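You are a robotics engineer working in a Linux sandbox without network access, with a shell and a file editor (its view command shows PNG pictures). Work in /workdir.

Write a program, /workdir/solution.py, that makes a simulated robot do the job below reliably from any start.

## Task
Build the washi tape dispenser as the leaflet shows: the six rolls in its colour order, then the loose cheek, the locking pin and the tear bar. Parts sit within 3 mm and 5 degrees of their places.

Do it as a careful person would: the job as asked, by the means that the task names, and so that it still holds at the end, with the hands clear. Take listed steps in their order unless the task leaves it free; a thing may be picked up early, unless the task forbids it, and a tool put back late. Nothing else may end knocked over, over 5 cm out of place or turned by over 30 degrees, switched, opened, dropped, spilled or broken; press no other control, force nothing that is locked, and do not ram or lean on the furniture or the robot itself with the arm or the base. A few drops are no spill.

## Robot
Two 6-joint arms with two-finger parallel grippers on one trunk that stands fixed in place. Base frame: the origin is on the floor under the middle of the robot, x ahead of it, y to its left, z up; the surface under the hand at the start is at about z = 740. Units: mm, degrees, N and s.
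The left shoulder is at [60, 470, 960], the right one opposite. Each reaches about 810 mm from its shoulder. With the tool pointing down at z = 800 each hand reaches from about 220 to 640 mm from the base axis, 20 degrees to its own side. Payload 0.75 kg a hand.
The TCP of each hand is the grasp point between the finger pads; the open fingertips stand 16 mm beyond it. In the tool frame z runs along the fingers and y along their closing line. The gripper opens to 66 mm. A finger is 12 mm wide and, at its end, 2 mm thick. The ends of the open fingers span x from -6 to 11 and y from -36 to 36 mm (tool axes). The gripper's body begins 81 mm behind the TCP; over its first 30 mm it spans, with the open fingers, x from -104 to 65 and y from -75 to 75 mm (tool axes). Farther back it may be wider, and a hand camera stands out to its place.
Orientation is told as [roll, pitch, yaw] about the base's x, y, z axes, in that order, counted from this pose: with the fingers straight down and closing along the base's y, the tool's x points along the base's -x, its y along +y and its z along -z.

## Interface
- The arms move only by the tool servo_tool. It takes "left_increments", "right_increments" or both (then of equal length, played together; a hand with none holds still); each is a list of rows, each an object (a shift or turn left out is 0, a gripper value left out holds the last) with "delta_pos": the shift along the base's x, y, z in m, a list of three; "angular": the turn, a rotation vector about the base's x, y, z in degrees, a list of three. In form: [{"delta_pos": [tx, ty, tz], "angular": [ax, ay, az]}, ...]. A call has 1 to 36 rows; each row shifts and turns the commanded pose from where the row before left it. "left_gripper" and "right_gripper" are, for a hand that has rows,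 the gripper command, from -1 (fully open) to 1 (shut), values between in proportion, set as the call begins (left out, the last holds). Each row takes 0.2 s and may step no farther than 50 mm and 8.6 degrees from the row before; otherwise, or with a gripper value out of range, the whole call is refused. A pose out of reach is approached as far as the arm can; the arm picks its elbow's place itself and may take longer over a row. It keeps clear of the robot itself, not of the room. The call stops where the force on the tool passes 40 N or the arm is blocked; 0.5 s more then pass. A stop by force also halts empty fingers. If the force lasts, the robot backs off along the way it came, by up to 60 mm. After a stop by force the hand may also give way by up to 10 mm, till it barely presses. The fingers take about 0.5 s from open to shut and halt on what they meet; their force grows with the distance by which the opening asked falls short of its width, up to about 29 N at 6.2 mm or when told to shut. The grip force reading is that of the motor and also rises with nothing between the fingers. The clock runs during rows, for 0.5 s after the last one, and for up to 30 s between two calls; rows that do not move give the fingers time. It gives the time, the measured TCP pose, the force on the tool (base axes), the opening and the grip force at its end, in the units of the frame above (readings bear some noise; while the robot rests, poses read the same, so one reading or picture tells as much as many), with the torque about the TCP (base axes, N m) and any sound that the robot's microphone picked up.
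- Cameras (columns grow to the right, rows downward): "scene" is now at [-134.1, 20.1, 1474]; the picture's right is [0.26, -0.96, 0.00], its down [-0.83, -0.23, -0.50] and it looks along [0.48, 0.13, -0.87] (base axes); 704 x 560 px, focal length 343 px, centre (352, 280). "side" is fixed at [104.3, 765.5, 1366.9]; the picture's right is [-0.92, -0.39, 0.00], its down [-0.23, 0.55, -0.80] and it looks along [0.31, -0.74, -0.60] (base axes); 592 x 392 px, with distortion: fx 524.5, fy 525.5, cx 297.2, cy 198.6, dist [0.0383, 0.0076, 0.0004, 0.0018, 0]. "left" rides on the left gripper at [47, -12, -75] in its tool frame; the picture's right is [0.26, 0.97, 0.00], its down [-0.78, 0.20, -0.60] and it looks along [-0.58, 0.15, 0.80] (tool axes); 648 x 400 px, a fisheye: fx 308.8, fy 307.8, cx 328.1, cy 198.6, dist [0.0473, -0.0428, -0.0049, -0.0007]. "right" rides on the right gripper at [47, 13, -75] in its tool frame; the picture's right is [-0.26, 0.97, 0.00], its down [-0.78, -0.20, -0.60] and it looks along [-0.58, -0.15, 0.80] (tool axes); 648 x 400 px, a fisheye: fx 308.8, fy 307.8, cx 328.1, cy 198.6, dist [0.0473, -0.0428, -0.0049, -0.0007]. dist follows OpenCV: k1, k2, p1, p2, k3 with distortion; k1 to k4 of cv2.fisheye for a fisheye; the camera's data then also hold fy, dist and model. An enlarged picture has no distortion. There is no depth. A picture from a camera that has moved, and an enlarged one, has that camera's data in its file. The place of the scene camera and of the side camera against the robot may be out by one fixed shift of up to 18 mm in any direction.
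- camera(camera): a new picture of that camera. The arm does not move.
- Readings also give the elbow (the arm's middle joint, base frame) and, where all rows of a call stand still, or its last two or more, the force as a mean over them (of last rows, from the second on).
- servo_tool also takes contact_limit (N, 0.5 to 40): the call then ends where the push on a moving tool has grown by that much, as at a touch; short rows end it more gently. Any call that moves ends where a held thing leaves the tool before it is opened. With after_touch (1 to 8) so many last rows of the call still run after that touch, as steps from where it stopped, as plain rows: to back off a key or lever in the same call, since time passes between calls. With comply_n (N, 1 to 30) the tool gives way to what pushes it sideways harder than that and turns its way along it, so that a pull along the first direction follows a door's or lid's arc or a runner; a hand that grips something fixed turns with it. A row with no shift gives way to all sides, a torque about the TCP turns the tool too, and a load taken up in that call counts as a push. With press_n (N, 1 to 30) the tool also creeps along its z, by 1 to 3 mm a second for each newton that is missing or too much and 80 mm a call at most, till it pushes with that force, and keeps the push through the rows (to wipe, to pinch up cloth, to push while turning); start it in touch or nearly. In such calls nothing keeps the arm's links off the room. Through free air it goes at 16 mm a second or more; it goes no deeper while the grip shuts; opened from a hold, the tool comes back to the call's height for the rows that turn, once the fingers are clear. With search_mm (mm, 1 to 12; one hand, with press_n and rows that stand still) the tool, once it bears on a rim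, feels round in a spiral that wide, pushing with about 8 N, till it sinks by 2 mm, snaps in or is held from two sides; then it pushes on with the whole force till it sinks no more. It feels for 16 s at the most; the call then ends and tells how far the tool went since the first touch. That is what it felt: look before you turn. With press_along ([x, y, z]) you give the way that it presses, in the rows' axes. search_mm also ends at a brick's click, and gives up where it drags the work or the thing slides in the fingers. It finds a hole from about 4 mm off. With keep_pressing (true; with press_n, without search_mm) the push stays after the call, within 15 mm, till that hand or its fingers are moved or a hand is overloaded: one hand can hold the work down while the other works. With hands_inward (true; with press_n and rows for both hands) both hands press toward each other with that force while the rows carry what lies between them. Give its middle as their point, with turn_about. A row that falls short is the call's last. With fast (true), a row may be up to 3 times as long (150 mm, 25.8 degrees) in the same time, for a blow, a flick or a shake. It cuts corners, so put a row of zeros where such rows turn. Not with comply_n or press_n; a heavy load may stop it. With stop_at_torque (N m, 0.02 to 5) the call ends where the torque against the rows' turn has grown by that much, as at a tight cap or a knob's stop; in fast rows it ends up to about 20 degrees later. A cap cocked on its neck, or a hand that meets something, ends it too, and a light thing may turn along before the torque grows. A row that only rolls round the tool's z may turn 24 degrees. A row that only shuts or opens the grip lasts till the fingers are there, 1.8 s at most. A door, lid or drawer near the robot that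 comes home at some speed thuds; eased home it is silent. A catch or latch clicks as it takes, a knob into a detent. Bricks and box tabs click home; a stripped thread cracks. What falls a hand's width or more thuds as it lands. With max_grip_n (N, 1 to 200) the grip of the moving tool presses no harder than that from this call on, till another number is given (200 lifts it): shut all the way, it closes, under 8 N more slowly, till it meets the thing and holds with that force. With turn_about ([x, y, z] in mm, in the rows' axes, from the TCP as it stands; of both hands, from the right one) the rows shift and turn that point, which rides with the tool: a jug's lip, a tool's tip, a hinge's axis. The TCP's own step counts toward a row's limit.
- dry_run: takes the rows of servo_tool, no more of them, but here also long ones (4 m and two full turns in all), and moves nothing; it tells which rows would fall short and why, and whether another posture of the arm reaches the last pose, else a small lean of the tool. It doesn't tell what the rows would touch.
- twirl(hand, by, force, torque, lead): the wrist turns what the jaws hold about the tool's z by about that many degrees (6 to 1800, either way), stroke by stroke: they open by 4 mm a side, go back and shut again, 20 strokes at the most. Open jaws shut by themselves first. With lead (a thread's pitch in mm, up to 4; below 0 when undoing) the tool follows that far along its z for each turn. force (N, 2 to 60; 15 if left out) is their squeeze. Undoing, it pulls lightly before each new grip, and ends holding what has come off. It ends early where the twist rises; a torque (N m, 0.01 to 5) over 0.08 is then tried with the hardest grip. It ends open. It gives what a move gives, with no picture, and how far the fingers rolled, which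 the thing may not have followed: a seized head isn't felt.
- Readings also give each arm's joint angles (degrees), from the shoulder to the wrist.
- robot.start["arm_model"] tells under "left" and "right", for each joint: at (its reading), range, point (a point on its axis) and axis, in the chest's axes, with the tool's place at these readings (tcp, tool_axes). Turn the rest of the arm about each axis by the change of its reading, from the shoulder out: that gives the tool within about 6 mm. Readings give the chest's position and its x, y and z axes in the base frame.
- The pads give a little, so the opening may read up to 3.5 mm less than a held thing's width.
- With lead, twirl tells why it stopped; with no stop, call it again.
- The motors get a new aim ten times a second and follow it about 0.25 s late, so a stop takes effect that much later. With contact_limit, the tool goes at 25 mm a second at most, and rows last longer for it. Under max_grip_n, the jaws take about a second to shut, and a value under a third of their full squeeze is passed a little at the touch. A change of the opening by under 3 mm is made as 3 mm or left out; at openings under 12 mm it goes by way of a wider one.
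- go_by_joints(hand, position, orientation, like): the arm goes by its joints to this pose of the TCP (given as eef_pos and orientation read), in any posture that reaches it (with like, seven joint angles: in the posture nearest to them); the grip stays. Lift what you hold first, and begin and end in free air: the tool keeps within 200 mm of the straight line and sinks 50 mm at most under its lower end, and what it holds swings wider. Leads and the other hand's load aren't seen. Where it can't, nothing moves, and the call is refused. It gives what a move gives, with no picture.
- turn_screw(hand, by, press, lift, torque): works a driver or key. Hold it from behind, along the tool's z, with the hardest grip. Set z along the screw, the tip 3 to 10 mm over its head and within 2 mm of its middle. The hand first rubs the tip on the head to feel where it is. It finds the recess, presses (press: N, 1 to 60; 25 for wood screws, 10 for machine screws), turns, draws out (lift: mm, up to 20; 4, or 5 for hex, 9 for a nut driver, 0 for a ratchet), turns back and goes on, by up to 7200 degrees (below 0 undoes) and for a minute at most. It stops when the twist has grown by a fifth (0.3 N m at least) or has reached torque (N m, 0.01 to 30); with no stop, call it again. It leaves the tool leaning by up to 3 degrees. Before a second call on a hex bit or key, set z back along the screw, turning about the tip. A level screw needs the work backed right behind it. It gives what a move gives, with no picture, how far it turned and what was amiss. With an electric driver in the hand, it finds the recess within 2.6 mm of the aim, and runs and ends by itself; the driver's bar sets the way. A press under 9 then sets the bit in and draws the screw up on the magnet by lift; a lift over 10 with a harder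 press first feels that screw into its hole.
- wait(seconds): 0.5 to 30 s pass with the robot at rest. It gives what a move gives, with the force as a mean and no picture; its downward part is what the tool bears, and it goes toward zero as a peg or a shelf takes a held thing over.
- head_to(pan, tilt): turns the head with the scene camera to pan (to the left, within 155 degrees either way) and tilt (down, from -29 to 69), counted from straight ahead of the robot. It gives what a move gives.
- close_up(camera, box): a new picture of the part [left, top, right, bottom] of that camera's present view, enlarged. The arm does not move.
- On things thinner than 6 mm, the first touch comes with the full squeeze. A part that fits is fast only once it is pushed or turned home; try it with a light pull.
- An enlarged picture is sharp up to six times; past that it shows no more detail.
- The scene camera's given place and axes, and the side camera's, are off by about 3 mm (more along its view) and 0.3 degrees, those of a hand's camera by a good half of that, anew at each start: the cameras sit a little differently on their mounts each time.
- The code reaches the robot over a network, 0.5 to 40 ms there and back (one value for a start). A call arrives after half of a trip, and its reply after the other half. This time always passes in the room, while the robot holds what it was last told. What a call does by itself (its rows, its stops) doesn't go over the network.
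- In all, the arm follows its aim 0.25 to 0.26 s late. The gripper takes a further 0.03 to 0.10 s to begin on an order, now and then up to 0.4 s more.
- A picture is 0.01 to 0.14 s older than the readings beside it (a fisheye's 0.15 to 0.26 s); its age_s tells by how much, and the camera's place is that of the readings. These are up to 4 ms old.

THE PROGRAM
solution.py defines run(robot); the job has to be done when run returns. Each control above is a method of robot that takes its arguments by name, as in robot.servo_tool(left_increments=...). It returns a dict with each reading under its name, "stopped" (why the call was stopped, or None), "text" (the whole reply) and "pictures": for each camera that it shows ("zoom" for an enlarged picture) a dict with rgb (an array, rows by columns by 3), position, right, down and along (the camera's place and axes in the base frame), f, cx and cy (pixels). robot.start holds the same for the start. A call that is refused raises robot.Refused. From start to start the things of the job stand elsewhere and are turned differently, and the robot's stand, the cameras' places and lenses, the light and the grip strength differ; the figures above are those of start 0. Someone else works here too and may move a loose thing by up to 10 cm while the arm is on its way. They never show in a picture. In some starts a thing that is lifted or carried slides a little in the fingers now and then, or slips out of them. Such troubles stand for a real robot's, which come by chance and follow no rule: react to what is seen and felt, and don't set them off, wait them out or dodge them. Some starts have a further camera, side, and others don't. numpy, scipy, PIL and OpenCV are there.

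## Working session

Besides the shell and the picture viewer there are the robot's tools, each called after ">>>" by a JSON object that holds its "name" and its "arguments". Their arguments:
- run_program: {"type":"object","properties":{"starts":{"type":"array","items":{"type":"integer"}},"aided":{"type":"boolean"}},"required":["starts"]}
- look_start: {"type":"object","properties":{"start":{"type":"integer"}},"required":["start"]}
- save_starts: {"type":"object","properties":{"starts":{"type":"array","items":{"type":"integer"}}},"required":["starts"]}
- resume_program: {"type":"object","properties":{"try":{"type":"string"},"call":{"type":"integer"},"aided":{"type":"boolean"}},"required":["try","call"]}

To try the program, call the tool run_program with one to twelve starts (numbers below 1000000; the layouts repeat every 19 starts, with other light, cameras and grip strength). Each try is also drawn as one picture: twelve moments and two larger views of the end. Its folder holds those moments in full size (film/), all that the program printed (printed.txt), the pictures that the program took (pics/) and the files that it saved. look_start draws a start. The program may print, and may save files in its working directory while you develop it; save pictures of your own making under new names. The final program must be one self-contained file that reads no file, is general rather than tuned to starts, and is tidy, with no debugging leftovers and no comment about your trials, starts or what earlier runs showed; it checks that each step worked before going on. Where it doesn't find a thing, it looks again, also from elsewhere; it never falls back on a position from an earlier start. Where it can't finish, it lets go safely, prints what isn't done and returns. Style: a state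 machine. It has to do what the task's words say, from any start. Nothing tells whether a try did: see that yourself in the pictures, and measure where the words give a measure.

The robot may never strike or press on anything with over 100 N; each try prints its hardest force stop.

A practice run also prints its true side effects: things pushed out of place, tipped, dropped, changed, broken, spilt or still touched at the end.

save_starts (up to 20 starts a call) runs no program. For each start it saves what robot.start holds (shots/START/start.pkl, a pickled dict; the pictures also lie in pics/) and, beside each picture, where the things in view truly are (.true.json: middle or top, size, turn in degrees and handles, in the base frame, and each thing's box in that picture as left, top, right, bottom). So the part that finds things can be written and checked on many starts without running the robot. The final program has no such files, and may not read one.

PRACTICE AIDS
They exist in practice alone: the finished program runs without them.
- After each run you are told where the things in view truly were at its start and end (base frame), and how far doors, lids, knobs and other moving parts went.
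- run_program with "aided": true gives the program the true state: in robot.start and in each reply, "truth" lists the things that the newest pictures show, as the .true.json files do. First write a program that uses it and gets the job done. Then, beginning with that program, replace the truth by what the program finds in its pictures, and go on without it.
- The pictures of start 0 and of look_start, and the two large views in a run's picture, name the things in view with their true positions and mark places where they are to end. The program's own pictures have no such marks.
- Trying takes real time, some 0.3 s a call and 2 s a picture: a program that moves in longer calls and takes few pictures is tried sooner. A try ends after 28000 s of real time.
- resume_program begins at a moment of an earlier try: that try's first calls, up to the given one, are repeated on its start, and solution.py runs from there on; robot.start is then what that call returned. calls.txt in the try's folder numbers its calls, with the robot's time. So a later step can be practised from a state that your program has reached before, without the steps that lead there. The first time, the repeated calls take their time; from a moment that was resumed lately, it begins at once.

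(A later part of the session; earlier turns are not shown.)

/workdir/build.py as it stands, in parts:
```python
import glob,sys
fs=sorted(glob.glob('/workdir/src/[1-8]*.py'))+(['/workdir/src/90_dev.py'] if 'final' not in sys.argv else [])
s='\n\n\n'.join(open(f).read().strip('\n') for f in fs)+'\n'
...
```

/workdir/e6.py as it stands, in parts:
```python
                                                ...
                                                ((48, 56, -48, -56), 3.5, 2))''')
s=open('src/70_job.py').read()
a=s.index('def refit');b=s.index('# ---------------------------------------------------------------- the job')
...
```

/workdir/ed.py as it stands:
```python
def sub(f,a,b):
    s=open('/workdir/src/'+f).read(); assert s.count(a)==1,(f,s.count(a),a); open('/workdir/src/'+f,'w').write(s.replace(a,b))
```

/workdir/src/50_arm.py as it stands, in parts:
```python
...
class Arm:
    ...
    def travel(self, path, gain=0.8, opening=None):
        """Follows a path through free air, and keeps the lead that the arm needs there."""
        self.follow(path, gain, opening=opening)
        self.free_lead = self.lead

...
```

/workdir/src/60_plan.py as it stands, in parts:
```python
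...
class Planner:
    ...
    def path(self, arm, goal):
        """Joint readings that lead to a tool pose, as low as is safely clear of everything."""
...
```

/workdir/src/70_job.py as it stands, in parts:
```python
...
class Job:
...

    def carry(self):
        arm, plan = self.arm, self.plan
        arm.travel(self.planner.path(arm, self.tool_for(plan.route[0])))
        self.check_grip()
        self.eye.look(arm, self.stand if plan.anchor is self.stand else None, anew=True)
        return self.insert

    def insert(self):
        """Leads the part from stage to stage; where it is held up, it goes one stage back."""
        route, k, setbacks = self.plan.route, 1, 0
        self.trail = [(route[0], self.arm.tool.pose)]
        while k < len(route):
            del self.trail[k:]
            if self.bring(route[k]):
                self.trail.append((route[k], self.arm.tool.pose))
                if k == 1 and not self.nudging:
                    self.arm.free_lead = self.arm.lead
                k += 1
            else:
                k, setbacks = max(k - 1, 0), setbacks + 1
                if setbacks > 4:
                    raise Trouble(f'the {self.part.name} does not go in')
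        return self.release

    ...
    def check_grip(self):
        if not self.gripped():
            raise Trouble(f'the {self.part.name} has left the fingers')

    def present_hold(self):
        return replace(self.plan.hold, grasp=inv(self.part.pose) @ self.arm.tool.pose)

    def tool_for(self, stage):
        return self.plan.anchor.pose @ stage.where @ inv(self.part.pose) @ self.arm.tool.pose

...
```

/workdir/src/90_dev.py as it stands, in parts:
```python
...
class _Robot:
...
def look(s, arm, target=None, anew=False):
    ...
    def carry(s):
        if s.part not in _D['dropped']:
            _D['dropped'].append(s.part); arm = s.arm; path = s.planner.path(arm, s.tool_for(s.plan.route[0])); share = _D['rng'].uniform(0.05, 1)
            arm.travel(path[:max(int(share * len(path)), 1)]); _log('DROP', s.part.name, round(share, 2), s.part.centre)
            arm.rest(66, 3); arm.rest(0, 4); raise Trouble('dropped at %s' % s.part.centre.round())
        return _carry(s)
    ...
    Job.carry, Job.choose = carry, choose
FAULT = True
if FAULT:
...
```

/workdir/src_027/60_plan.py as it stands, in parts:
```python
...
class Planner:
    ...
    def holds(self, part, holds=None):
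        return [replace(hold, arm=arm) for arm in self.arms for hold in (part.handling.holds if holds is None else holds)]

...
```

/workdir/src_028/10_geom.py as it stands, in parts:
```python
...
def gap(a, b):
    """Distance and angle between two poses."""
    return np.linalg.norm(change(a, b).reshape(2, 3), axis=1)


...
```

```bash
cd /workdir && python3 - <<'EOF'
from ed import sub
sub('70_job.py', '''    def carry(self):
        arm, plan = self.arm, self.plan
        arm.travel(self.planner.path(arm, self.tool_for(plan.route[0])))
        self.check_grip()
        self.eye.look(arm, self.stand if plan.anchor is self.stand else None, anew=True)
        return self.insert
''', '''    def carry(self):
        """Takes the part to the start of its route. If it has slid far in the fingers, the plan no longer holds."""
        arm, plan = self.arm, self.plan
        arm.travel(self.planner.path(arm, self.tool_for(plan.route[0])))
        self.check_grip()
        self.eye.look(arm, self.stand if plan.anchor is self.stand else None, anew=True)
        slid = (gap(self.present_hold().grasp, plan.hold.grasp) > (7, 10)).any()
        return self.recover if slid and plan.anchor is self.stand else self.insert
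''')
sub('70_job.py', '''                k, setbacks = max(k - 1, 0), setbacks + 1
''', '''                k, setbacks, self.arm.lead = max(k - 1, 0), setbacks + 1, self.arm.free_lead
''')
sub('90_dev.py', 'FAULT = True', 'FAULT = False')
EOF
python3 build.py; sed -n 60,300p src/30_vision.py
```

```text
2138 lines

    white is the table's tone in that camera; without it, it is taken from this picture.
    """

    def __init__(self, picture, camera, white=None):
        self.camera, self.rgb = camera, picture['rgb']
        self.f, self.centre = picture['f'], np.array([picture['cx'], picture['cy']]) - 0.5
        self.size = np.array(self.rgb.shape[1::-1])
        self.tone = tones(cv2.GaussianBlur(np.float32(self.rgb), (0, 0), 0.9))
        self.white = self.work_area_tone() if white is None else white
        self.tone -= self.table_tone(self.white)
        self.share = classify(self.tone)
        shadow = self.plate_shadow()
        self.share[BLACK] -= shadow
        self.share[GREY] += shadow

    def plate_shadow(self):
        """Narrow dark strips beside the stand's plate are table in shadow, not parts of the robot."""
        strips = cv2.morphologyEx(self.share[BLACK], cv2.MORPH_TOPHAT, np.ones((15, 15), np.uint8))
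        plate = cv2.erode(np.uint8(self.share[TEAL] > 0.5), np.ones((5, 5), np.uint8))
        return strips * cv2.dilate(plate, np.ones((31, 31), np.uint8))

    def work_area_tone(self):
        v, u = np.mgrid[:self.size[1]:4, :self.size[0]:4].reshape(2, -1)
        x, y, _ = self.on_level(np.c_[u, v], TABLE).T
        tone = self.tone[v, u][(x > 250) & (x < 620) & (np.abs(y) < 450)]
        return np.median(tone[tone[:, 2] > np.percentile(tone[:, 2], 80) - 0.5], 0)

    def table_tone(self, white):
        tone = self.tone[::6, ::6].reshape(-1, 3)
        plain = tone[(np.linalg.norm(tone[:, :2] - white[:2], axis=1) < 0.12) & (tone[:, 2] > white[2] - 0.6)]
        return np.median(plain, 0) if len(plain) > 300 else white

    def pixels(self, local):
        return self.f * local[..., :2] / np.maximum(local[..., 2:], 1e-3) + self.centre

    def project(self, points):
        return self.pixels(apply(inv(self.camera.pose), points))

    def on_level(self, pixels, height):
        """Where the rays of these pixels meet a level plane."""
        camera = self.camera.pose
        flat = (np.asarray(pixels, float) - self.centre) / self.f
        rays = np.insert(flat, 2, 1.0, axis=-1) @ camera[:3, :3].T
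        return camera[:3, 3] + rays * (height - camera[2, 3]) / np.minimum(rays[..., 2:], -1e-3)

    def render(self, things, scale=1.0):
        """Inverse depth, material and index of the thing for each pixel (-1 where there is none)."""
        width, height = (self.size * scale).astype(int)
        near = np.zeros((height, width), np.float32)
        paint, owner = np.full((2, height, width), -1, np.int8)
        f, centre = self.f * scale, (self.centre + 0.5) * scale - 0.5
        xs, ys = np.float32((np.arange(width) - centre[0]) / f), np.float32((np.arange(height) - centre[1]) / f)
        for number, thing in enumerate(things):
            mesh = thing.mesh
            points, normals, offsets, shows = mesh.seen(inv(self.camera.pose) @ thing.pose)
            paints = np.where(shows, mesh.paint, mesh.sheen)
            flat = f * points[:, :2] / np.maximum(points[:, 2:], 8) + centre
            if points[:, 2].max() < 8 or (flat.max(0) < 0).any() or (flat.min(0) > (width, height)).any():
                continue
            fixed, depths = np.round(flat * 8).astype(np.int32), np.maximum(points[:, 2], 8).tolist()
            for k in np.flatnonzero(offsets < -1e-3):
                corners = fixed[mesh.faces[k]]
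                x, y, w, h = cv2.boundingRect(corners >> 3)
                x0, y0, x1, y1 = max(x, 0), max(y, 0), min(x + w + 1, width), min(y + h + 1, height)
                if x1 <= x0 or y1 <= y0:
                    continue
                mask = cv2.fillPoly(np.zeros((y1 - y0, x1 - x0), np.uint8), [corners - (8 * x0, 8 * y0)], 1, shift=3)
                a, b, c = (normals[k] / offsets[k]).tolist()
                own = [depths[i] for i in mesh.faces[k]]
                value = np.minimum(a * xs[x0:x1] + (b * ys[y0:y1] + c)[:, None], 1 / min(own))
                box = np.s_[y0:y1, x0:x1]
                wins = (value > near[box]) & mask.view(bool)
                near[box][wins], paint[box][wins], owner[box][wins] = value[wins], paints[k], number
        return near, paint, owner

    def best_shift(self, things, wanted, limit, scale=0.25):
        """The shift in pixels that best lays the wanted things on their materials, and its gain."""
        _, paint, owner = self.render(things, scale)
        own = np.isin(owner, [things.index(thing) for thing in wanted])
        pad = int(limit * scale)
        score = np.zeros((2 * pad + 1, 2 * pad + 1), np.float32)
        for k in np.unique(paint[own & (paint > BLACK)]):
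            share, dark = (cv2.resize(self.share[material], paint.shape[::-1], interpolation=cv2.INTER_AREA)
                           for material in (k, BLACK))
            proof = (1.6 * share + 0.6 * dark - 0.6) * (own | (paint != k))
            score += cv2.matchTemplate(np.pad(proof, pad), np.float32(own & (paint == k)), cv2.TM_CCORR)
        score -= 0.02 * np.hypot(*np.mgrid[-pad:pad + 1, -pad:pad + 1])
        best = np.unravel_index(score.argmax(), score.shape)
        return (np.array(best[::-1]) - pad) / scale, float(score[best])

    def contours(self, things, wanted):
        """Points on the visible edges of the wanted things, with the materials on their two sides."""
        near, paint, _ = self.render(things)
        farthest, out = cv2.erode(near, np.ones((3, 3), np.uint8)), []
        for thing in wanted:
            t, mesh = inv(self.camera.pose) @ thing.pose, thing.mesh
            points, _, _, front = mesh.seen(t)
            front = front[mesh.sides]
            shown = (front[:, 0] != front[:, 1]) | (front.all(1) & mesh.marked)
            shown &= (points[mesh.edges, 2] > 8).all(1)
            edges = mesh.edges[shown]
            span = np.diff(self.pixels(points)[edges], axis=1)[:, 0]
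            length = np.linalg.norm(span, axis=1) + 1e-6
            count = np.clip(np.round(length / 5), 1, 150).astype(int)
            which = np.repeat(np.arange(len(edges)), count)
            along = (np.arange(len(which)) - (np.cumsum(count) - count)[which] + 0.5) / count[which]
            ends = mesh.points[edges[which]]
            model = ends[:, 0] + along[:, None] * (ends[:, 1] - ends[:, 0])
            local = apply(t, model)
            at, normal = self.pixels(local), (span[:, ::-1] * (1, -1) / length[:, None])[which]
            keep = np.flatnonzero(((at > 5) & (at < self.size - 6)).all(1))

            def look(image, step):
                return image[tuple(np.round(at[keep] + step * normal[keep]).astype(int).T[::-1])]

            keep = keep[look(farthest, 0) * (local[keep, 2] - 0.6) < 1]
            sides = np.maximum(np.c_[look(paint, -3), look(paint, 3)], GREY)
            telling = (sides != BLACK).all(1) & (np.sort(sides) != (WOOD, BRASS)).any(1)
            keep, sides = keep[telling], sides[telling]
            step = np.abs(look(near, -3) - look(near, 3)) * local[keep, 2] ** 2
            weight = np.minimum(length / count / 5, 1) * mesh.stress[shown]
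            if len(keep):
                out.append(Contour(self, thing, model[keep], normal[keep], sides, weight[which][keep], step))
        return out


class Contour:
    """Edge points of one thing in one view, and where the picture shows them."""

    def __init__(self, view, thing, model, normal, sides, weight, step):
        self.view, self.thing, self.model, self.normal, self.sides = view, thing, model, normal, sides
        self.plain = sides[:, 0] == sides[:, 1]
        self.weight = weight * np.where(self.plain, np.where(step > 4, 0.4, 0.2), 1.0)

    def match(self, reach):
        """Searches across each edge for the step that best parts its two materials."""
        view, count = self.view, len(self.model)
        at = view.project(apply(self.thing.pose, self.model))
        steps = np.arange(-reach - 4, reach + 5)
        line = at[:, None] + steps[:, None] * self.normal[:, None]
        aside = 1.5 * (self.normal[:, ::-1] * (1, -1))[:, None]
        level = np.float32(view.rgb)
        level = sum(sample(level, line + k * aside) for k in (-1, 0, 1)) / 3
        level = cv2.GaussianBlur(level, (5, 1), 0.9)
        slope = np.linalg.norm(level[:, 5:-3] - level[:, 3:-5], axis=2) / (level.mean((1, 2))[:, None] + 15)
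        share = np.array([sample(layer, line) for layer in view.share])

        def before(values):
            return sum(values[:, k:k + 2 * reach + 1] for k in range(3)) / 3

        def after(values):
            return before(values[:, 6:])

        def parts():
            first, second = (share[self.sides[:, k], np.arange(count)] for k in (0, 1))
            return np.where(self.plain[:, None], 0.6 * np.minimum(before(first), after(first)),
                            (before(first) - after(first) + after(second) - before(second)) / 2)

        parting = parts()
        for material in (BRASS, WALNUT):  # where they shine, they have the tone of wood
            share[material] += share[WOOD]
            parting = np.maximum(parting, parts())
        dark = np.maximum(before(share[BLACK]), after(share[BLACK]))
        peak = np.zeros_like(slope, bool)
        peak[:, 1:-1] = (slope[:, 1:-1] >= slope[:, :-2]) & (slope[:, 1:-1] > slope[:, 2:])
        quality = peak * np.clip(parting, 0, 1) * np.clip((slope - 0.03) / 0.12, 0, 1) * (dark < 0.5)
        best = (quality * np.sqrt(slope) / (1 + (steps[4:-4] / reach) ** 2)).argmax(1).clip(1, 2 * reach - 1)
        a, b, c = (slope[np.arange(count), best + k] for k in (-1, 0, 1))
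        offset = best - reach + np.clip((c - a) / np.maximum(4 * b - 2 * a - 2 * c, 1e-6), -0.5, 0.5)
        self.quality = np.clip(quality[np.arange(count), best] * 2.5, 0, 1)
        self.found = at + offset[:, None] * self.normal
        self.open = dark[:, reach] < 0.5

    def misses(self):
        """Pixels between model and picture across each edge, the points, and the pixels' slope by them."""
        view = self.view
        points = apply(self.thing.pose, self.model)
        camera = view.camera.pose
        local = apply(inv(camera), points)
        miss = ((view.pixels(local) - self.found) * self.normal).sum(1)
        slope = np.c_[self.normal, -(self.normal * local[:, :2]).sum(1) / local[:, 2]] * view.f / local[:, 2:]
        return miss, points, slope @ camera[:3, :3].T

    def jacobian(self, nodes, points, slope):
        blocks = []
        for node in nodes:
            sign = int(self.thing.rides_on(node)) - int(self.view.camera.rides_on(node))
            axes = sign * (np.eye(3) if node.parent is None else node.parent.pose[:3, :3])
            blocks += [slope @ axes, np.radians(np.cross(points - node.pose[:3, 3], slope) @ axes)]
        return np.hstack(blocks)


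class Fit:
    """Moves the free frames till the edges of the wanted things lie on those in the views.

    free gives for each frame how far it may be off (mm and degrees, in its parent's axes), counted
    from where it is now or from the local pose given for it in origins.
    """

    def __init__(self, views, things, wanted, free, reaches=(14, 9, 5, 3), origins=None):
        nodes = list(free)
        origin = [(origins or {}).get(node, node.local) for node in nodes]
        stiffness = 1 / np.maximum(np.concatenate([free[node] for node in nodes]), 1e-3) ** 2
        for reach in reaches:
            self.contours = [c for view in views for c in view.contours(things, wanted)]
            for scale in (reach / 2, reach / 3.5):
                for contour in self.contours:
                    contour.match(reach)
                for _ in range(3):
                    normal = np.diag(stiffness)
                    pull = stiffness * np.concatenate([change(o, n.local) for o, n in zip(origin, nodes)])
                    for contour in self.contours:
                        miss, points, slope = contour.misses()
                        rows = contour.jacobian(nodes, points, slope)
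                        weight = 0.5 * contour.weight * contour.quality / (1 + (miss / scale) ** 2) ** 2
                        normal += rows.T @ (rows * weight[:, None])
                        pull += rows.T @ (weight * miss)
                    for node, step in zip(nodes, np.linalg.solve(normal, -pull).reshape(-1, 6)):
                        node.local = changed(node.local, step)
        self.doubt = dict(zip(nodes, np.sqrt(np.diag(np.linalg.inv(normal))).reshape(-1, 6)))

    def outline(self, thing, within=1.8):
        """Pixels of the thing's unhidden outline: those that the pictures bear out, and all of them."""
        agreed = total = 0.0
        for contour in self.contours:
            if contour.thing is thing:
                weight = 5 * contour.weight * contour.open * ~contour.plain
                agreed += weight @ (contour.quality / (1 + (contour.misses()[0] / within) ** 4))
                total += weight.sum()
        return agreed, total

    def support(self, thing, within=1.8):
        """The share of the thing's outline that the pictures bear out, and its length in pixels."""
        agreed, total = self.outline(thing, within)
        return agreed / (total + 10), agreed
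```

```bash
cd /workdir && for r in runs/0*; do if [ -f $r/printed.txt ] && ! grep -q "dropped at" $r/printed.txt; then grep -H -E "left the tool|left the fingers" $r/printed.txt | cut -c1-150; fi; done; ls runs | wc -l
```

```text
runs/010_start3/printed.txt:STOP stopped in row 12 (left hand): the held thing left the tool; the commanded pose is now the measured one
runs/020_start10/printed.txt:[pin c526 n73] pick: the left arm stopped: stopped in row 3 (left hand): the held thing left the tool; the commanded pose
runs/025_start105/printed.txt:insert: the left arm stopped: stopped in row 3 (left hand): the held thing left the tool; the commanded pose is now the 
runs/025_start111/printed.txt:carry: the left arm stopped: stopped in row 18 (left hand): the held thing left the tool; the commanded pose is now the 
runs/032_start140/printed.txt:[pin c1048 n130] carry: the left arm stopped: stopped in row 7 (left hand): the held thing left the tool; the commanded 
119
```

>>> {"name": "run_program", "arguments": {"starts": [141,142,143,144,145,146,147,148,149,150,154,159]}}

```text
start 141: the program ran to its end; ended at 924 s after 625 calls; force stops 0; side effects: none; picture: runs/033_start141/film.png
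truly, at the start (base frame, mm): dispenser stand middle [470.0, 52.0, 782.0], turned 10.0 degrees; washi roll middle [383.0, -336.0, 767.0], turned -108.0 degrees; washi roll middle [343.0, 256.0, 767.0], turned -58.0 degrees; washi roll middle [285.0, 350.0, 767.0], turned -58.0 degrees; washi roll middle [366.0, -389.0, 767.0], turned -108.0 degrees; washi roll middle [314.0, 303.0, 767.0], turned -58.0 degrees; washi roll middle [399.0, -284.0, 767.0], turned -108.0 degrees; loose cheek middle [389.0, -179.0, 776.0], turned -63.0 degrees; locking pin middle [484.0, 171.0, 790.0], turned -98.0 degrees; tear bar middle [498.0, 268.0, 776.0], turned -98.0 degrees; roll rest middle [383.0, -336.0, 745.0], turned -108.0 degrees; roll rest middle [314.0, 303.0, 745.0], turned -58.0 degrees; parts block middle [495.0, 246.0, 753.0], turned -98.0 degrees
truly, at the end (base frame, mm): dispenser stand middle [354.0, -12.0, 782.0], turned 10.0 degrees; washi roll middle [302.0, -14.0, 794.0], turned 100.0 degrees; washi roll middle [318.0, -11.0, 794.0], turned -80.0 degrees; washi roll middle [332.0, -9.0, 794.0], turned -80.0 degrees; washi roll middle [348.0, -6.0, 794.0], turned 100.0 degrees; washi roll middle [364.0, -3.0, 794.0], turned -80.0 degrees; washi roll middle [379.0, -1.0, 794.0], turned 100.0 degrees; loose cheek middle [397.0, -8.0, 788.0], turned 10.0 degrees; locking pin middle [407.0, 4.0, 798.0], turned -14.0 degrees; tear bar middle [347.0, -46.0, 800.0], turned 10.0 degrees; roll rest middle [316.0, 304.0, 745.0], turned -57.0 degrees; roll rest middle [380.0, -335.0, 745.0], turned -108.0 degrees; parts block middle [496.0, 245.0, 753.0], turned -98.0 degrees
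The dispenser is built.
calls 625 looks 81 cpu 131

start 142: the program ran to its end; ended at 889 s after 599 calls; force stops 0; side effects: none; picture: runs/033_start142/film.png
truly, at the start (base frame, mm): dispenser stand middle [417.0, 9.0, 782.0], turned -66.0 degrees; washi roll middle [327.0, -197.0, 767.0], turned -54.0 degrees; washi roll middle [395.0, 264.0, 767.0], turned -71.0 degrees; washi roll middle [360.0, 368.0, 767.0], turned -71.0 degrees; washi roll middle [359.0, -242.0, 767.0], turned -54.0 degrees; washi roll middle [377.0, 316.0, 767.0], turned -71.0 degrees; washi roll middle [294.0, -153.0, 767.0], turned -54.0 degrees; loose cheek middle [533.0, -166.0, 776.0], turned -94.0 degrees; locking pin middle [524.0, 204.0, 790.0], turned -115.0 degrees; tear bar middle [565.0, 293.0, 776.0], turned -115.0 degrees; roll rest middle [377.0, 316.0, 745.0], turned -71.0 degrees; parts block middle [556.0, 272.0, 753.0], turned -115.0 degrees; roll rest middle [327.0, -197.0, 745.0], turned -54.0 degrees
truly, at the end (base frame, mm): dispenser stand middle [336.0, 77.0, 782.0], turned -65.0 degrees; washi roll middle [321.0, 128.0, 794.0], turned 25.0 degrees; washi roll middle [328.0, 113.0, 794.0], turned 25.0 degrees; washi roll middle [334.0, 99.0, 794.0], turned 25.0 degrees; washi roll middle [341.0, 85.0, 794.0], turned 25.0 degrees; washi roll middle [347.0, 70.0, 794.0], turned 25.0 degrees; washi roll middle [354.0, 56.0, 794.0], turned 25.0 degrees; loose cheek middle [352.0, 38.0, 788.0], turned -65.0 degrees; locking pin middle [365.0, 31.0, 798.0], turned -106.0 degrees; tear bar middle [302.0, 76.0, 800.0], turned 115.0 degrees; roll rest middle [376.0, 316.0, 745.0], turned -70.0 degrees; roll rest middle [333.0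, -193.0, 745.0], turned -53.0 degrees; parts block middle [555.0, 273.0, 753.0], turned -114.0 degrees
The dispenser is built.
calls 599 looks 80 cpu 126

start 143: the program ran to its end; ended at 886 s after 592 calls; force stops 0; side effects: none; picture: runs/033_start143/film.png
truly, at the start (base frame, mm): dispenser stand middle [466.0, 13.0, 782.0], turned 94.0 degrees; washi roll middle [356.0, -252.0, 767.0], turned -101.0 degrees; washi roll middle [325.0, 210.0, 767.0], turned -90.0 degrees; washi roll middle [326.0, 320.0, 767.0], turned -90.0 degrees; washi roll middle [346.0, -306.0, 767.0], turned -101.0 degrees; washi roll middle [326.0, 265.0, 767.0], turned -90.0 degrees; washi roll middle [367.0, -198.0, 767.0], turned -101.0 degrees; loose cheek middle [479.0, -204.0, 776.0], turned -107.0 degrees; locking pin middle [506.0, 194.0, 790.0], turned -98.0 degrees; tear bar middle [520.0, 291.0, 776.0], turned -98.0 degrees; roll rest middle [326.0, 265.0, 745.0], turned -90.0 degrees; parts block middle [516.0, 269.0, 753.0], turned -98.0 degrees; roll rest middle [356.0, -252.0, 745.0], turned -101.0 degrees; leaflet middle [711.0, 138.0, 873.0], turned -96.0 degrees
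truly, at the end (base frame, mm): dispenser stand middle [349.0, -46.0, 782.0], turned 95.0 degrees; washi roll middle [346.0, -98.0, 794.0], turned 5.0 degrees; washi roll middle [345.0, -82.0, 794.0], turned 5.0 degrees; washi roll middle [344.0, -67.0, 794.0], turned 6.0 degrees; washi roll middle [342.0, -51.0, 794.0], turned 5.0 degrees; washi roll middle [340.0, -35.0, 794.0], turned 5.0 degrees; washi roll middle [339.0, -20.0, 794.0], turned 5.0 degrees; loose cheek middle [347.0, -3.0, 788.0], turned 96.0 degrees; locking pin middle [337.0, 8.0, 798.0], turned -118.0 degrees; tear bar middle [382.0, -53.0, 800.0], turned -84.0 degrees; roll rest middle [329.0, 266.0, 745.0], turned -90.0 degrees; roll rest middle [352.0, -251.0, 745.0], turned -101.0 degrees; parts block middle [516.0, 269.0, 753.0], turned -98.0 degrees
The dispenser is built.
calls 592 looks 77 cpu 108

start 144: the program ran to its end; ended at 963 s after 666 calls; force stops 0; side effects: none; picture: runs/033_start144/film.png
truly, at the start (base frame, mm): dispenser stand middle [498.0, 59.0, 782.0], turned -76.0 degrees; washi roll middle [256.0, -111.0, 767.0], turned -114.0 degrees; washi roll middle [285.0, 160.0, 767.0], turned -124.0 degrees; washi roll middle [347.0, 251.0, 767.0], turned -124.0 degrees; washi roll middle [233.0, -161.0, 767.0], turned -115.0 degrees; washi roll middle [316.0, 205.0, 767.0], turned -124.0 degrees; washi roll middle [279.0, -61.0, 767.0], turned -114.0 degrees; loose cheek middle [372.0, -202.0, 776.0], turned -124.0 degrees; locking pin middle [517.0, 291.0, 790.0], turned -76.0 degrees; tear bar middle [493.0, 386.0, 776.0], turned -76.0 degrees; roll rest middle [316.0, 205.0, 745.0], turned -124.0 degrees; roll rest middle [256.0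, -111.0, 745.0], turned -114.0 degrees; parts block middle [498.0, 364.0, 753.0], turned -76.0 degrees; leaflet middle [723.0, 104.0, 873.0], turned -92.0 degrees
truly, at the end (base frame, mm): dispenser stand middle [414.0, 73.0, 782.0], turned -77.0 degrees; washi roll middle [408.0, 125.0, 794.0], turned 13.0 degrees; washi roll middle [412.0, 110.0, 794.0], turned 13.0 degrees; washi roll middle [416.0, 94.0, 794.0], turned 13.0 degrees; washi roll middle [419.0, 79.0, 794.0], turned 13.0 degrees; washi roll middle [423.0, 64.0, 794.0], turned 12.0 degrees; washi roll middle [427.0, 48.0, 794.0], turned 14.0 degrees; loose cheek middle [421.0, 30.0, 788.0], turned -77.0 degrees; locking pin middle [434.0, 20.0, 798.0], turned 24.0 degrees; tear bar middle [381.0, 77.0, 800.0], turned 104.0 degrees; parts block middle [498.0, 365.0, 753.0], turned -75.0 degrees; roll rest middle [317.0, 205.0, 745.0], turned -124.0 degrees; roll rest middle [254.0, -110.0, 745.0], turned -114.0 degrees
[green roll c252 n32] pick: the right arm stopped: out of reach
The dispenser is built.
calls 666 looks 89 cpu 127

start 145: the program ran to its end; ended at 895 s after 627 calls; force stops 0; side effects: none; picture: runs/033_start145/film.png
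truly, at the start (base frame, mm): dispenser stand middle [425.0, -1.0, 782.0], turned 94.0 degrees; washi roll middle [314.0, -251.0, 767.0], turned -94.0 degrees; washi roll middle [300.0, 215.0, 767.0], turned -66.0 degrees; washi roll middle [255.0, 315.0, 767.0], turned -66.0 degrees; washi roll middle [310.0, -306.0, 767.0], turned -94.0 degrees; washi roll middle [277.0, 265.0, 767.0], turned -66.0 degrees; washi roll middle [318.0, -197.0, 767.0], turned -94.0 degrees; loose cheek middle [557.0, -176.0, 776.0], turned -99.0 degrees; locking pin middle [477.0, 157.0, 790.0], turned -99.0 degrees; tear bar middle [492.0, 254.0, 776.0], turned -99.0 degrees; parts block middle [488.0, 232.0, 753.0], turned -99.0 degrees; roll rest middle [314.0, -251.0, 745.0], turned -94.0 degrees; roll rest middle [277.0, 265.0, 745.0], turned -66.0 degrees; leaflet middle [690.0, 87.0, 873.0], turned -99.0 degrees
truly, at the end (base frame, mm): dispenser stand middle [308.0, -41.0, 782.0], turned 95.0 degrees; washi roll middle [305.0, -93.0, 794.0], turned 4.0 degrees; washi roll middle [304.0, -78.0, 794.0], turned 4.0 degrees; washi roll middle [303.0, -62.0, 794.0], turned -176.0 degrees; washi roll middle [301.0, -46.0, 794.0], turned 4.0 degrees; washi roll middle [300.0, -30.0, 794.0], turned 5.0 degrees; washi roll middle [299.0, -15.0, 794.0], turned 4.0 degrees; loose cheek middle [307.0, 2.0, 788.0], turned 94.0 degrees; locking pin middle [297.0, 14.0, 798.0], turned -148.0 degrees; tear bar middle [341.0, -52.0, 800.0], turned -85.0 degrees; roll rest middle [277.0, 265.0, 745.0], turned -69.0 degrees; roll rest middle [317.0, -251.0, 745.0], turned -96.0 degrees; parts block middle [485.0, 232.0, 753.0], turned -99.0 degrees
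The dispenser is built.
calls 627 looks 79 cpu 106

start 146: the program ran to its end; ended at 1024 s after 682 calls; force stops 0; side effects: none; picture: runs/033_start146/film.png
truly, at the start (base frame, mm): dispenser stand middle [475.0, 6.0, 782.0], turned 145.0 degrees; washi roll middle [422.0, -269.0, 767.0], turned -104.0 degrees; washi roll middle [372.0, 189.0, 767.0], turned -101.0 degrees; washi roll middle [393.0, 297.0, 767.0], turned -101.0 degrees; washi roll middle [409.0, -323.0, 767.0], turned -104.0 degrees; washi roll middle [383.0, 243.0, 767.0], turned -101.0 degrees; washi roll middle [435.0, -216.0, 767.0], turned -104.0 degrees; loose cheek middle [575.0, -234.0, 776.0], turned -105.0 degrees; locking pin middle [587.0, 155.0, 790.0], turned -97.0 degrees; tear bar middle [598.0, 252.0, 776.0], turned -97.0 degrees; roll rest middle [383.0, 243.0, 745.0], turned -101.0 degrees; roll rest middle [422.0, -269.0, 745.0], turned -104.0 degrees; parts block middle [595.0, 230.0, 753.0], turned -97.0 degrees; leaflet middle [748.0, 6.0, 873.0], turned -89.0 degrees
truly, at the end (base frame, mm): dispenser stand middle [400.0, -42.0, 782.0], turned 145.0 degrees; washi roll middle [439.0, -77.0, 794.0], turned -125.0 degrees; washi roll middle [425.0, -68.0, 794.0], turned -125.0 degrees; washi roll middle [413.0, -59.0, 794.0], turned -125.0 degrees; washi roll middle [399.0, -50.0, 794.0], turned 56.0 degrees; washi roll middle [387.0, -41.0, 794.0], turned -125.0 degrees; washi roll middle [374.0, -32.0, 794.0], turned 55.0 degrees; loose cheek middle [367.0, -15.0, 788.0], turned 145.0 degrees; locking pin middle [351.0, -16.0, 798.0], turned -166.0 degrees; tear bar middle [429.0, -23.0, 800.0], turned -35.0 degrees; roll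 rest middle [423.0, -269.0, 745.0], turned -104.0 degrees; roll rest middle [383.0, 243.0, 745.0], turned -101.0 degrees
[cheek c443 n56] carry: the right arm stopped: stopped in row 7 (right hand): the held thing left the tool; the commanded pose is now the measured one
The dispenser is built.
calls 682 looks 88 cpu 136

start 147: the program ran to its end; ended at 976 s after 674 calls; force stops 0; side effects: none; picture: runs/033_start147/film.png
truly, at the start (base frame, mm): dispenser stand middle [513.0, 42.0, 782.0], turned -19.0 degrees; washi roll middle [609.0, -238.0, 767.0], turned -58.0 degrees; washi roll middle [312.0, 19.0, 767.0], turned -43.0 degrees; washi roll middle [232.0, 95.0, 767.0], turned -43.0 degrees; washi roll middle [638.0, -285.0, 767.0], turned -58.0 degrees; washi roll middle [272.0, 57.0, 767.0], turned -43.0 degrees; washi roll middle [579.0, -192.0, 767.0], turned -58.0 degrees; loose cheek middle [688.0, -113.0, 776.0], turned -28.0 degrees; locking pin middle [457.0, 298.0, 790.0], turned -22.0 degrees; tear bar middle [366.0, 335.0, 776.0], turned -22.0 degrees; parts block middle [387.0, 327.0, 753.0], turned -22.0 degrees; roll rest middle [272.0, 57.0, 745.0], turned -43.0 degrees; roll rest middle [609.0, -238.0, 745.0], turned -58.0 degrees
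truly, at the end (base frame, mm): dispenser stand middle [466.0, 14.0, 782.0], turned -20.0 degrees; washi roll middle [420.0, 38.0, 794.0], turned 70.0 degrees; washi roll middle [435.0, 33.0, 794.0], turned 70.0 degrees; washi roll middle [450.0, 27.0, 794.0], turned 70.0 degrees; washi roll middle [464.0, 23.0, 794.0], turned 70.0 degrees; washi roll middle [480.0, 17.0, 794.0], turned 70.0 degrees; washi roll middle [494.0, 12.0, 794.0], turned 70.0 degrees; loose cheek middle [506.0, -3.0, 788.0], turned -19.0 degrees; locking pin middle [521.0, 2.0, 798.0], turned 60.0 degrees; tear bar middle [445.0, -13.0, 800.0], turned -20.0 degrees; parts block middle [386.0, 327.0, 753.0], turned -22.0 degrees
The dispenser is built.
calls 674 looks 81 cpu 145

start 148: the program ran to its end; ended at 890 s after 609 calls; force stops 0; side effects: none; picture: runs/033_start148/film.png
truly, at the start (base frame, mm): dispenser stand middle [471.0, 49.0, 782.0], turned -144.0 degrees; washi roll middle [333.0, -238.0, 767.0], turned -104.0 degrees; washi roll middle [308.0, 231.0, 767.0], turned -76.0 degrees; washi roll middle [280.0, 337.0, 767.0], turned -76.0 degrees; washi roll middle [319.0, -291.0, 767.0], turned -104.0 degrees; washi roll middle [294.0, 284.0, 767.0], turned -76.0 degrees; washi roll middle [346.0, -185.0, 767.0], turned -104.0 degrees; loose cheek middle [481.0, -171.0, 776.0], turned -72.0 degrees; locking pin middle [497.0, 199.0, 790.0], turned -86.0 degrees; tear bar middle [490.0, 297.0, 776.0], turned -86.0 degrees; roll rest middle [294.0, 284.0, 745.0], turned -76.0 degrees; roll rest middle [333.0, -238.0, 745.0], turned -104.0 degrees; parts block middle [492.0, 275.0, 753.0], turned -86.0 degrees
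truly, at the end (base frame, mm): dispenser stand middle [348.0, 19.0, 782.0], turned -144.0 degrees; washi roll middle [394.0, 44.0, 794.0], turned 125.0 degrees; washi roll middle [381.0, 35.0, 794.0], turned -54.0 degrees; washi roll middle [368.0, 25.0, 794.0], turned -54.0 degrees; washi roll middle [356.0, 16.0, 794.0], turned 126.0 degrees; washi roll middle [342.0, 7.0, 794.0], turned -54.0 degrees; washi roll middle [330.0, -2.0, 794.0], turned -53.0 degrees; loose cheek middle [311.0, -3.0, 788.0], turned -144.0 degrees; locking pin middle [307.0, -19.0, 798.0], turned -73.0 degrees; tear bar middle [339.0, 53.0, 800.0], turned 35.0 degrees; roll rest middle [292.0, 283.0, 745.0], turned -75.0 degrees; roll rest middle [336.0, -239.0, 745.0], turned -104.0 degrees; parts block middle [490.0, 275.0, 753.0], turned -87.0 degrees
The dispenser is built.
calls 609 looks 83 cpu 123

start 149: the program ran to its end; ended at 1032 s after 688 calls; force stops 0; side effects: none; picture: runs/033_start149/film.png
truly, at the start (base frame, mm): dispenser stand middle [528.0, -29.0, 782.0], turned 63.0 degrees; washi roll middle [411.0, -292.0, 767.0], turned -94.0 degrees; washi roll middle [337.0, 183.0, 767.0], turned -91.0 degrees; washi roll middle [340.0, 293.0, 767.0], turned -91.0 degrees; washi roll middle [407.0, -347.0, 767.0], turned -94.0 degrees; washi roll middle [339.0, 238.0, 767.0], turned -91.0 degrees; washi roll middle [414.0, -237.0, 767.0], turned -94.0 degrees; loose cheek middle [535.0, -258.0, 776.0], turned -82.0 degrees; locking pin middle [476.0, 238.0, 790.0], turned -77.0 degrees; tear bar middle [455.0, 334.0, 776.0], turned -77.0 degrees; roll rest middle [411.0, -292.0, 745.0], turned -94.0 degrees; roll rest middle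 [339.0, 238.0, 745.0], turned -91.0 degrees; parts block middle [460.0, 312.0, 753.0], turned -77.0 degrees
truly, at the end (base frame, mm): dispenser stand middle [343.0, -40.0, 782.0], turned 64.0 degrees; washi roll middle [314.0, -84.0, 794.0], turned -26.0 degrees; washi roll middle [321.0, -70.0, 794.0], turned -26.0 degrees; washi roll middle [328.0, -56.0, 794.0], turned -26.0 degrees; washi roll middle [335.0, -41.0, 794.0], turned -26.0 degrees; washi roll middle [342.0, -27.0, 794.0], turned 154.0 degrees; washi roll middle [349.0, -13.0, 794.0], turned -26.0 degrees; loose cheek middle [365.0, -3.0, 788.0], turned 64.0 degrees; locking pin middle [361.0, 13.0, 798.0], turned -42.0 degrees; tear bar middle [367.0, -65.0, 800.0], turned -116.0 degrees; roll rest middle [409.0, -291.0, 745.0], turned -95.0 degrees; parts block middle [461.0, 312.0, 753.0], turned -77.0 degrees; roll rest middle [338.0, 238.0, 745.0], turned -90.0 degrees
The dispenser is built.
calls 688 looks 91 cpu 140

start 150: the program ran to its end; ended at 1076 s after 695 calls; force stops 0; side effects: none; picture: runs/033_start150/film.png
truly, at the start (base frame, mm): dispenser stand middle [378.0, 53.0, 782.0], turned 82.0 degrees; washi roll middle [232.0, -125.0, 767.0], turned -92.0 degrees; washi roll middle [271.0, 302.0, 767.0], turned -69.0 degrees; washi roll middle [232.0, 405.0, 767.0], turned -69.0 degrees; washi roll middle [230.0, -180.0, 767.0], turned -92.0 degrees; washi roll middle [252.0, 353.0, 767.0], turned -69.0 degrees; washi roll middle [233.0, -70.0, 767.0], turned -92.0 degrees; loose cheek middle [512.0, -142.0, 776.0], turned -64.0 degrees; locking pin middle [452.0, 333.0, 790.0], turned -91.0 degrees; tear bar middle [453.0, 431.0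, 776.0], turned -91.0 degrees; roll rest middle [232.0, -125.0, 745.0], turned -92.0 degrees; roll rest middle [252.0, 353.0, 745.0], turned -69.0 degrees; parts block middle [453.0, 409.0, 753.0], turned -91.0 degrees; leaflet middle [652.0, 166.0, 873.0], turned -94.0 degrees
truly, at the end (base frame, mm): dispenser stand middle [342.0, -45.0, 782.0], turned 82.0 degrees; washi roll middle [328.0, -96.0, 794.0], turned -8.0 degrees; washi roll middle [330.0, -80.0, 794.0], turned -8.0 degrees; washi roll middle [332.0, -65.0, 794.0], turned 172.0 degrees; washi roll middle [334.0, -50.0, 794.0], turned -8.0 degrees; washi roll middle [337.0, -33.0, 794.0], turned 172.0 degrees; washi roll middle [339.0, -18.0, 794.0], turned -8.0 degrees; loose cheek middle [350.0, -4.0, 788.0], turned 82.0 degrees; locking pin middle [342.0, 11.0, 798.0], turned -66.0 degrees; tear bar middle [372.0, -62.0, 800.0], turned -97.0 degrees; roll rest middle [240.0, 351.0, 745.0], turned -73.0 degrees; parts block middle [453.0, 409.0, 753.0], turned -91.0 degrees; roll rest middle [229.0, -126.0, 745.0], turned -91.0 degrees
The dispenser is built.
calls 695 looks 91 cpu 167

start 154: the program ran to its end; ended at 886 s after 603 calls; force stops 0; side effects: none; picture: runs/033_start154/film.png
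truly, at the start (base frame, mm): dispenser stand middle [496.0, 44.0, 782.0], turned -81.0 degrees; washi roll middle [556.0, -205.0, 767.0], turned -75.0 degrees; washi roll middle [347.0, 129.0, 767.0], turned -14.0 degrees; washi roll middle [240.0, 155.0, 767.0], turned -14.0 degrees; washi roll middle [570.0, -259.0, 767.0], turned -75.0 degrees; washi roll middle [293.0, 142.0, 767.0], turned -14.0 degrees; washi roll middle [541.0, -152.0, 767.0], turned -75.0 degrees; loose cheek middle [647.0, -92.0, 776.0], turned -49.0 degrees; locking pin middle [448.0, 203.0, 790.0], turned -42.0 degrees; tear bar middle [375.0, 269.0, 776.0], turned -42.0 degrees; roll rest middle [293.0, 142.0, 745.0], turned -14.0 degrees; parts block middle [392.0, 254.0, 753.0], turned -42.0 degrees; roll rest middle [556.0, -205.0, 745.0], turned -75.0 degrees; leaflet middle [603.0, 332.0, 873.0], turned -30.0 degrees
truly, at the end (base frame, mm): dispenser stand middle [459.0, 61.0, 782.0], turned -81.0 degrees; washi roll middle [458.0, 114.0, 794.0], turned 9.0 degrees; washi roll middle [460.0, 99.0, 794.0], turned 9.0 degrees; washi roll middle [463.0, 83.0, 794.0], turned 8.0 degrees; washi roll middle [465.0, 66.0, 794.0], turned 9.0 degrees; washi roll middle [468.0, 51.0, 794.0], turned 9.0 degrees; washi roll middle [470.0, 36.0, 794.0], turned 8.0 degrees; loose cheek middle [463.0, 19.0, 788.0], turned -81.0 degrees; locking pin middle [475.0, 8.0, 798.0], turned 79.0 degrees; tear bar middle [425.0, 69.0, 800.0], turned -81.0 degrees; parts block middle [393.0, 254.0, 753.0], turned -42.0 degrees; leaflet middle [603.0, 332.0, 873.0], turned -30.0 degrees; roll rest middle [294.0, 146.0, 745.0], turned -13.0 degrees
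The dispenser is built.
calls 603 looks 79 cpu 112

start 159: the program ran to its end; ended at 957 s after 640 calls; force stops 0; side effects: none; picture: runs/033_start159/film.png
truly, at the start (base frame, mm): dispenser stand middle [451.0, 55.0, 782.0], turned 94.0 degrees; washi roll middle [338.0, -257.0, 767.0], turned -114.0 degrees; washi roll middle [309.0, 214.0, 767.0], turned -94.0 degrees; washi roll middle [317.0, 324.0, 767.0], turned -94.0 degrees; washi roll middle [316.0, -307.0, 767.0], turned -114.0 degrees; washi roll middle [313.0, 269.0, 767.0], turned -94.0 degrees; washi roll middle [360.0, -207.0, 767.0], turned -114.0 degrees; loose cheek middle [396.0, -111.0, 776.0], turned -98.0 degrees; locking pin middle [556.0, 155.0, 790.0], turned -92.0 degrees; tear bar middle [559.0, 253.0, 776.0], turned -92.0 degrees; roll rest middle [313.0, 269.0, 745.0], turned -94.0 degrees; roll rest middle [338.0, -257.0, 745.0], turned -114.0 degrees; parts block middle [558.0, 230.0, 753.0], turned -92.0 degrees; leaflet middle [726.0, -55.0, 873.0], turned -95.0 degrees
truly, at the end (base frame, mm): dispenser stand middle [311.0, 15.0, 782.0], turned 94.0 degrees; washi roll middle [308.0, -37.0, 794.0], turned 4.0 degrees; washi roll middle [307.0, -22.0, 794.0], turned 4.0 degrees; washi roll middle [306.0, -6.0, 794.0], turned 4.0 degrees; washi roll middle [305.0, 10.0, 794.0], turned 5.0 degrees; washi roll middle [304.0, 25.0, 794.0], turned -176.0 degrees; washi roll middle [302.0, 41.0, 794.0], turned 4.0 degrees; loose cheek middle [311.0, 58.0, 788.0], turned 95.0 degrees; locking pin middle [301.0, 69.0, 798.0], turned 158.0 degrees; tear bar middle [344.0, 6.0, 800.0], turned -86.0 degrees; roll rest middle [316.0, 270.0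, 745.0], turned -94.0 degrees; roll rest middle [337.0, -257.0, 745.0], turned -113.0 degrees; parts block middle [557.0, 230.0, 753.0], turned -92.0 degrees
The dispenser is built.
calls 640 looks 89 cpu 120
```

```bash
cd /workdir; grep -n -B12 -A6 "TROUBLE" runs/033_start144/dev.txt | sed -E 's/ +/ /g' | cut -c1-260; grep -h "NOTE" runs/033*/dev.txt | cut -c1-250; grep -c "== recover" runs/033*/dev.txt
```

```text
89- 335.1 == release red roll call 230
90- 341.0 feel True 3 [ 1.1 -0.9 0.6 0. -0.1 -0. ] F [3.7, -4.8, -3.4]
91- 351.4 travel left 37 miss [ 1.2 -5.7 0. -0.8 0.2 0.2] lead [ 3.9 -0.3 -11.9 0.3 -0.5 -0.1]
92- 351.4 == choose red roll call 237
93- 351.4 inspect 30 blue roll [-0.5 -0. -0. ] yellow roll [-1. -0. -0.] red roll [0.3 0. 0. ]
94- 351.4 == prepare green roll call 242
95- 351.4 plan right 2.1 stand [-4.4 7. 55.2] lean 13 26 cpu 1.3
96- 351.4 == pick green roll call 242
97- 362.2 travel right 33 miss [-0.8 -4.3 1.4 -0.7 0.6 -0. ] lead [ 1.8 4.5 -14. 0.1 -0.8 -0.3]
98- 362.2 look 31 c244 | gre 0.85/438 || grip tool [ 0.5 -0.5 -0.4 0. 0. -0. ] w 62.2
99- 364.8 look 32 c246 | gre 0.88/568 || grip tool [ 0.4 -0. 0.5 -0.4 0.2 -0.1] w 62.2
100- 372.1 NOTE None []
101: 372.1 TROUBLE Trouble('the right arm stopped: out of reach')
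102- 372.1 == recover green roll call 252
103- 378.8 feel False 5 [ -4. -4.5 -17.7 -0.7 0.3 0.2] F [0.7, 0.5, 1.0]
104- 388.9 travel right 35 miss [ 0.6 1.1 -3.5 1.7 0.2 0. ] lead [ 3.5 5.6 -8.4 -0.5 -1.5 -0.3]
105- 388.9 == choose green roll call 261
106- 388.9 inspect 33 blue roll [-0.5 -0. -0. ] yellow roll [-1. -0. -0.] red roll [0.2 0. 0. ]
107- 388.9 found 34 [-0. 0. -7.2 -0.1 -0.1 -0. ] missing []
 372.1 NOTE None []
 658.8 NOTE stopped in row 7 (right hand): the held thing left the tool; the commanded pose is now the measured one ['stopped in row 7 (right hand): the held thing left the tool; the commanded pose is now the measured one']
runs/033_start141/dev.txt:0
runs/033_start142/dev.txt:0
runs/033_start143/dev.txt:0
runs/033_start144/dev.txt:1
runs/033_start145/dev.txt:0
runs/033_start146/dev.txt:1
runs/033_start147/dev.txt:0
runs/033_start148/dev.txt:0
runs/033_start149/dev.txt:0
runs/033_start150/dev.txt:0
runs/033_start154/dev.txt:0
runs/033_start159/dev.txt:0
```

```bash
cd /workdir && sed -n 248,256p runs/033_start144/calls.txt | cut -c1-300; cp solution.py /tmp/dev_solution.py; cat > solution.py <<'EOF'
def run(robot):
    print(robot.start['text'])
EOF
```

```text
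248 367.9 s servo_tool
249 369.0 s servo_tool
250 370.1 s servo_tool
251 371.2 s servo_tool
252 372.1 s servo_tool
253 373.4 s servo_tool
254 374.5 s servo_tool
255 375.6 s servo_tool
256 376.7 s servo_tool
```

>>> {"name": "resume_program", "arguments": {"try": "033_start144", "call": 252}}

```text
start 144: the program ran to its end; ended at 372 s after 0 calls; force stops 0; side effects: none; picture: runs/034_start144/film.png
truly, at the start (base frame, mm): dispenser stand middle [498.0, 59.0, 782.0], turned -76.0 degrees; washi roll middle [256.0, -111.0, 767.0], turned -114.0 degrees; washi roll middle [285.0, 160.0, 767.0], turned -124.0 degrees; washi roll middle [347.0, 251.0, 767.0], turned -124.0 degrees; washi roll middle [233.0, -161.0, 767.0], turned -115.0 degrees; washi roll middle [316.0, 205.0, 767.0], turned -124.0 degrees; washi roll middle [279.0, -61.0, 767.0], turned -114.0 degrees; loose cheek middle [372.0, -202.0, 776.0], turned -124.0 degrees; locking pin middle [517.0, 291.0, 790.0], turned -76.0 degrees; tear bar middle [493.0, 386.0, 776.0], turned -76.0 degrees; roll rest middle [316.0, 205.0, 745.0], turned -124.0 degrees; roll rest middle [256.0, -111.0, 745.0], turned -114.0 degrees; parts block middle [498.0, 364.0, 753.0], turned -76.0 degrees; leaflet middle [723.0, 104.0, 873.0], turned -92.0 degrees
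truly, at the end (base frame, mm): dispenser stand middle [414.0, 72.0, 782.0], turned -77.0 degrees; washi roll middle [408.0, 125.0, 794.0], turned 13.0 degrees; washi roll middle [412.0, 110.0, 794.0], turned 13.0 degrees; washi roll middle [416.0, 94.0, 794.0], turned 13.0 degrees; washi roll middle [232.0, -161.0, 767.0], turned 155.0 degrees; washi roll middle [316.0, 206.0, 767.0], turned -27.0 degrees; washi roll middle [277.0, -61.0, 767.0], turned 156.0 degrees; loose cheek middle [372.0, -202.0, 776.0], turned -124.0 degrees; locking pin middle [517.0, 291.0, 790.0], turned -76.0 degrees; tear bar middle [493.0, 386.0, 776.0], turned -76.0 degrees; roll rest middle [254.0, -111.0, 745.0], turned -115.0 degrees; parts block middle [498.0, 364.0, 753.0], turned -76.0 degrees; roll rest middle [316.0, 206.0, 745.0], turned -124.0 degrees
t: 372.1
left_eef_pos: [283.4, 439.1, 1033.1]
left_orientation: [-4.1, -0.5, -0.2]
left_ft_force: [1.9, 0.0, -0.6]
left_torque: [-0.03, -0.02, -0.02]
left_gripper_width: 53.8
left_grip_force: 0.1
left_joint angles: [4.3, -25.7, 0.0, 120.3, 4.1, 84.7, 3.6]
left_elbow: [-15.9, 476.0, 1256.1]
right_eef_pos: [233.4, -146.3, 775.2]
right_orientation: [6.3, 8.6, 67.3]
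right_ft_force: [1.1, 1.4, 1.2]
right_torque: [-0.12, 0.09, -0.02]
right_gripper_width: 62.2
right_grip_force: 0.0
right_joint angles: [59.1, 29.0, 0.0, 108.7, 6.3, 52.0, -12.2]
right_elbow: [162.0, -300.2, 1193.0]
right hand out of reach, approached as far as the arm can: row 2 (row 2: the arm would meet the robot's body; short by 6.0 mm and 0.0 degrees)
right joints allow a turn about the tool's z of: [180.0, -160.0]
chest position: [0.0, 0.0, 960.0]
chest axes: [[1.0, 0.0, 0.0], [0.0, 1.0, 0.0], [0.0, 0.0, 1.0]]
head pan, tilt: [0.1, 52.0]
```

```bash
cd /workdir && cp /tmp/dev_solution.py solution.py; grep -H "NOTE None" runs/0[23]*/dev.txt | grep -v "heard" | cut -c1-150 | awk -F: '{c[$1]++} END{for(k in c) print k, c[k]}' | sort; cat hp.py | head -40
```

```text
runs/028_start135/dev.txt 1
runs/033_start144/dev.txt 1
import glob,json,cv2,numpy as np,os,sys
run,a,b=sys.argv[1],int(sys.argv[2]),int(sys.argv[3]); size=int(sys.argv[4]) if len(sys.argv)>4 else 300
ims=[]
for f in sorted(glob.glob(f'runs/{run}/pics/*_zoom.png')):
    n=int(os.path.basename(f).split('_')[0])
    if a<=n<=b:
        im=cv2.imread(f); im=cv2.resize(im,(size,size*im.shape[0]//im.shape[1])); im=np.pad(im,((0,size-im.shape[0]),(0,0),(0,0))); cv2.putText(im,str(n),(5,20),0,0.7,(0,255,255),2); ims.append(im)
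k=1500//size
while len(ims)%k: ims.append(ims[0]*0)
cv2.imwrite('pics/a.png',np.vstack([np.hstack(ims[i:i+k]) for i in range(0,len(ims),k)]))
```

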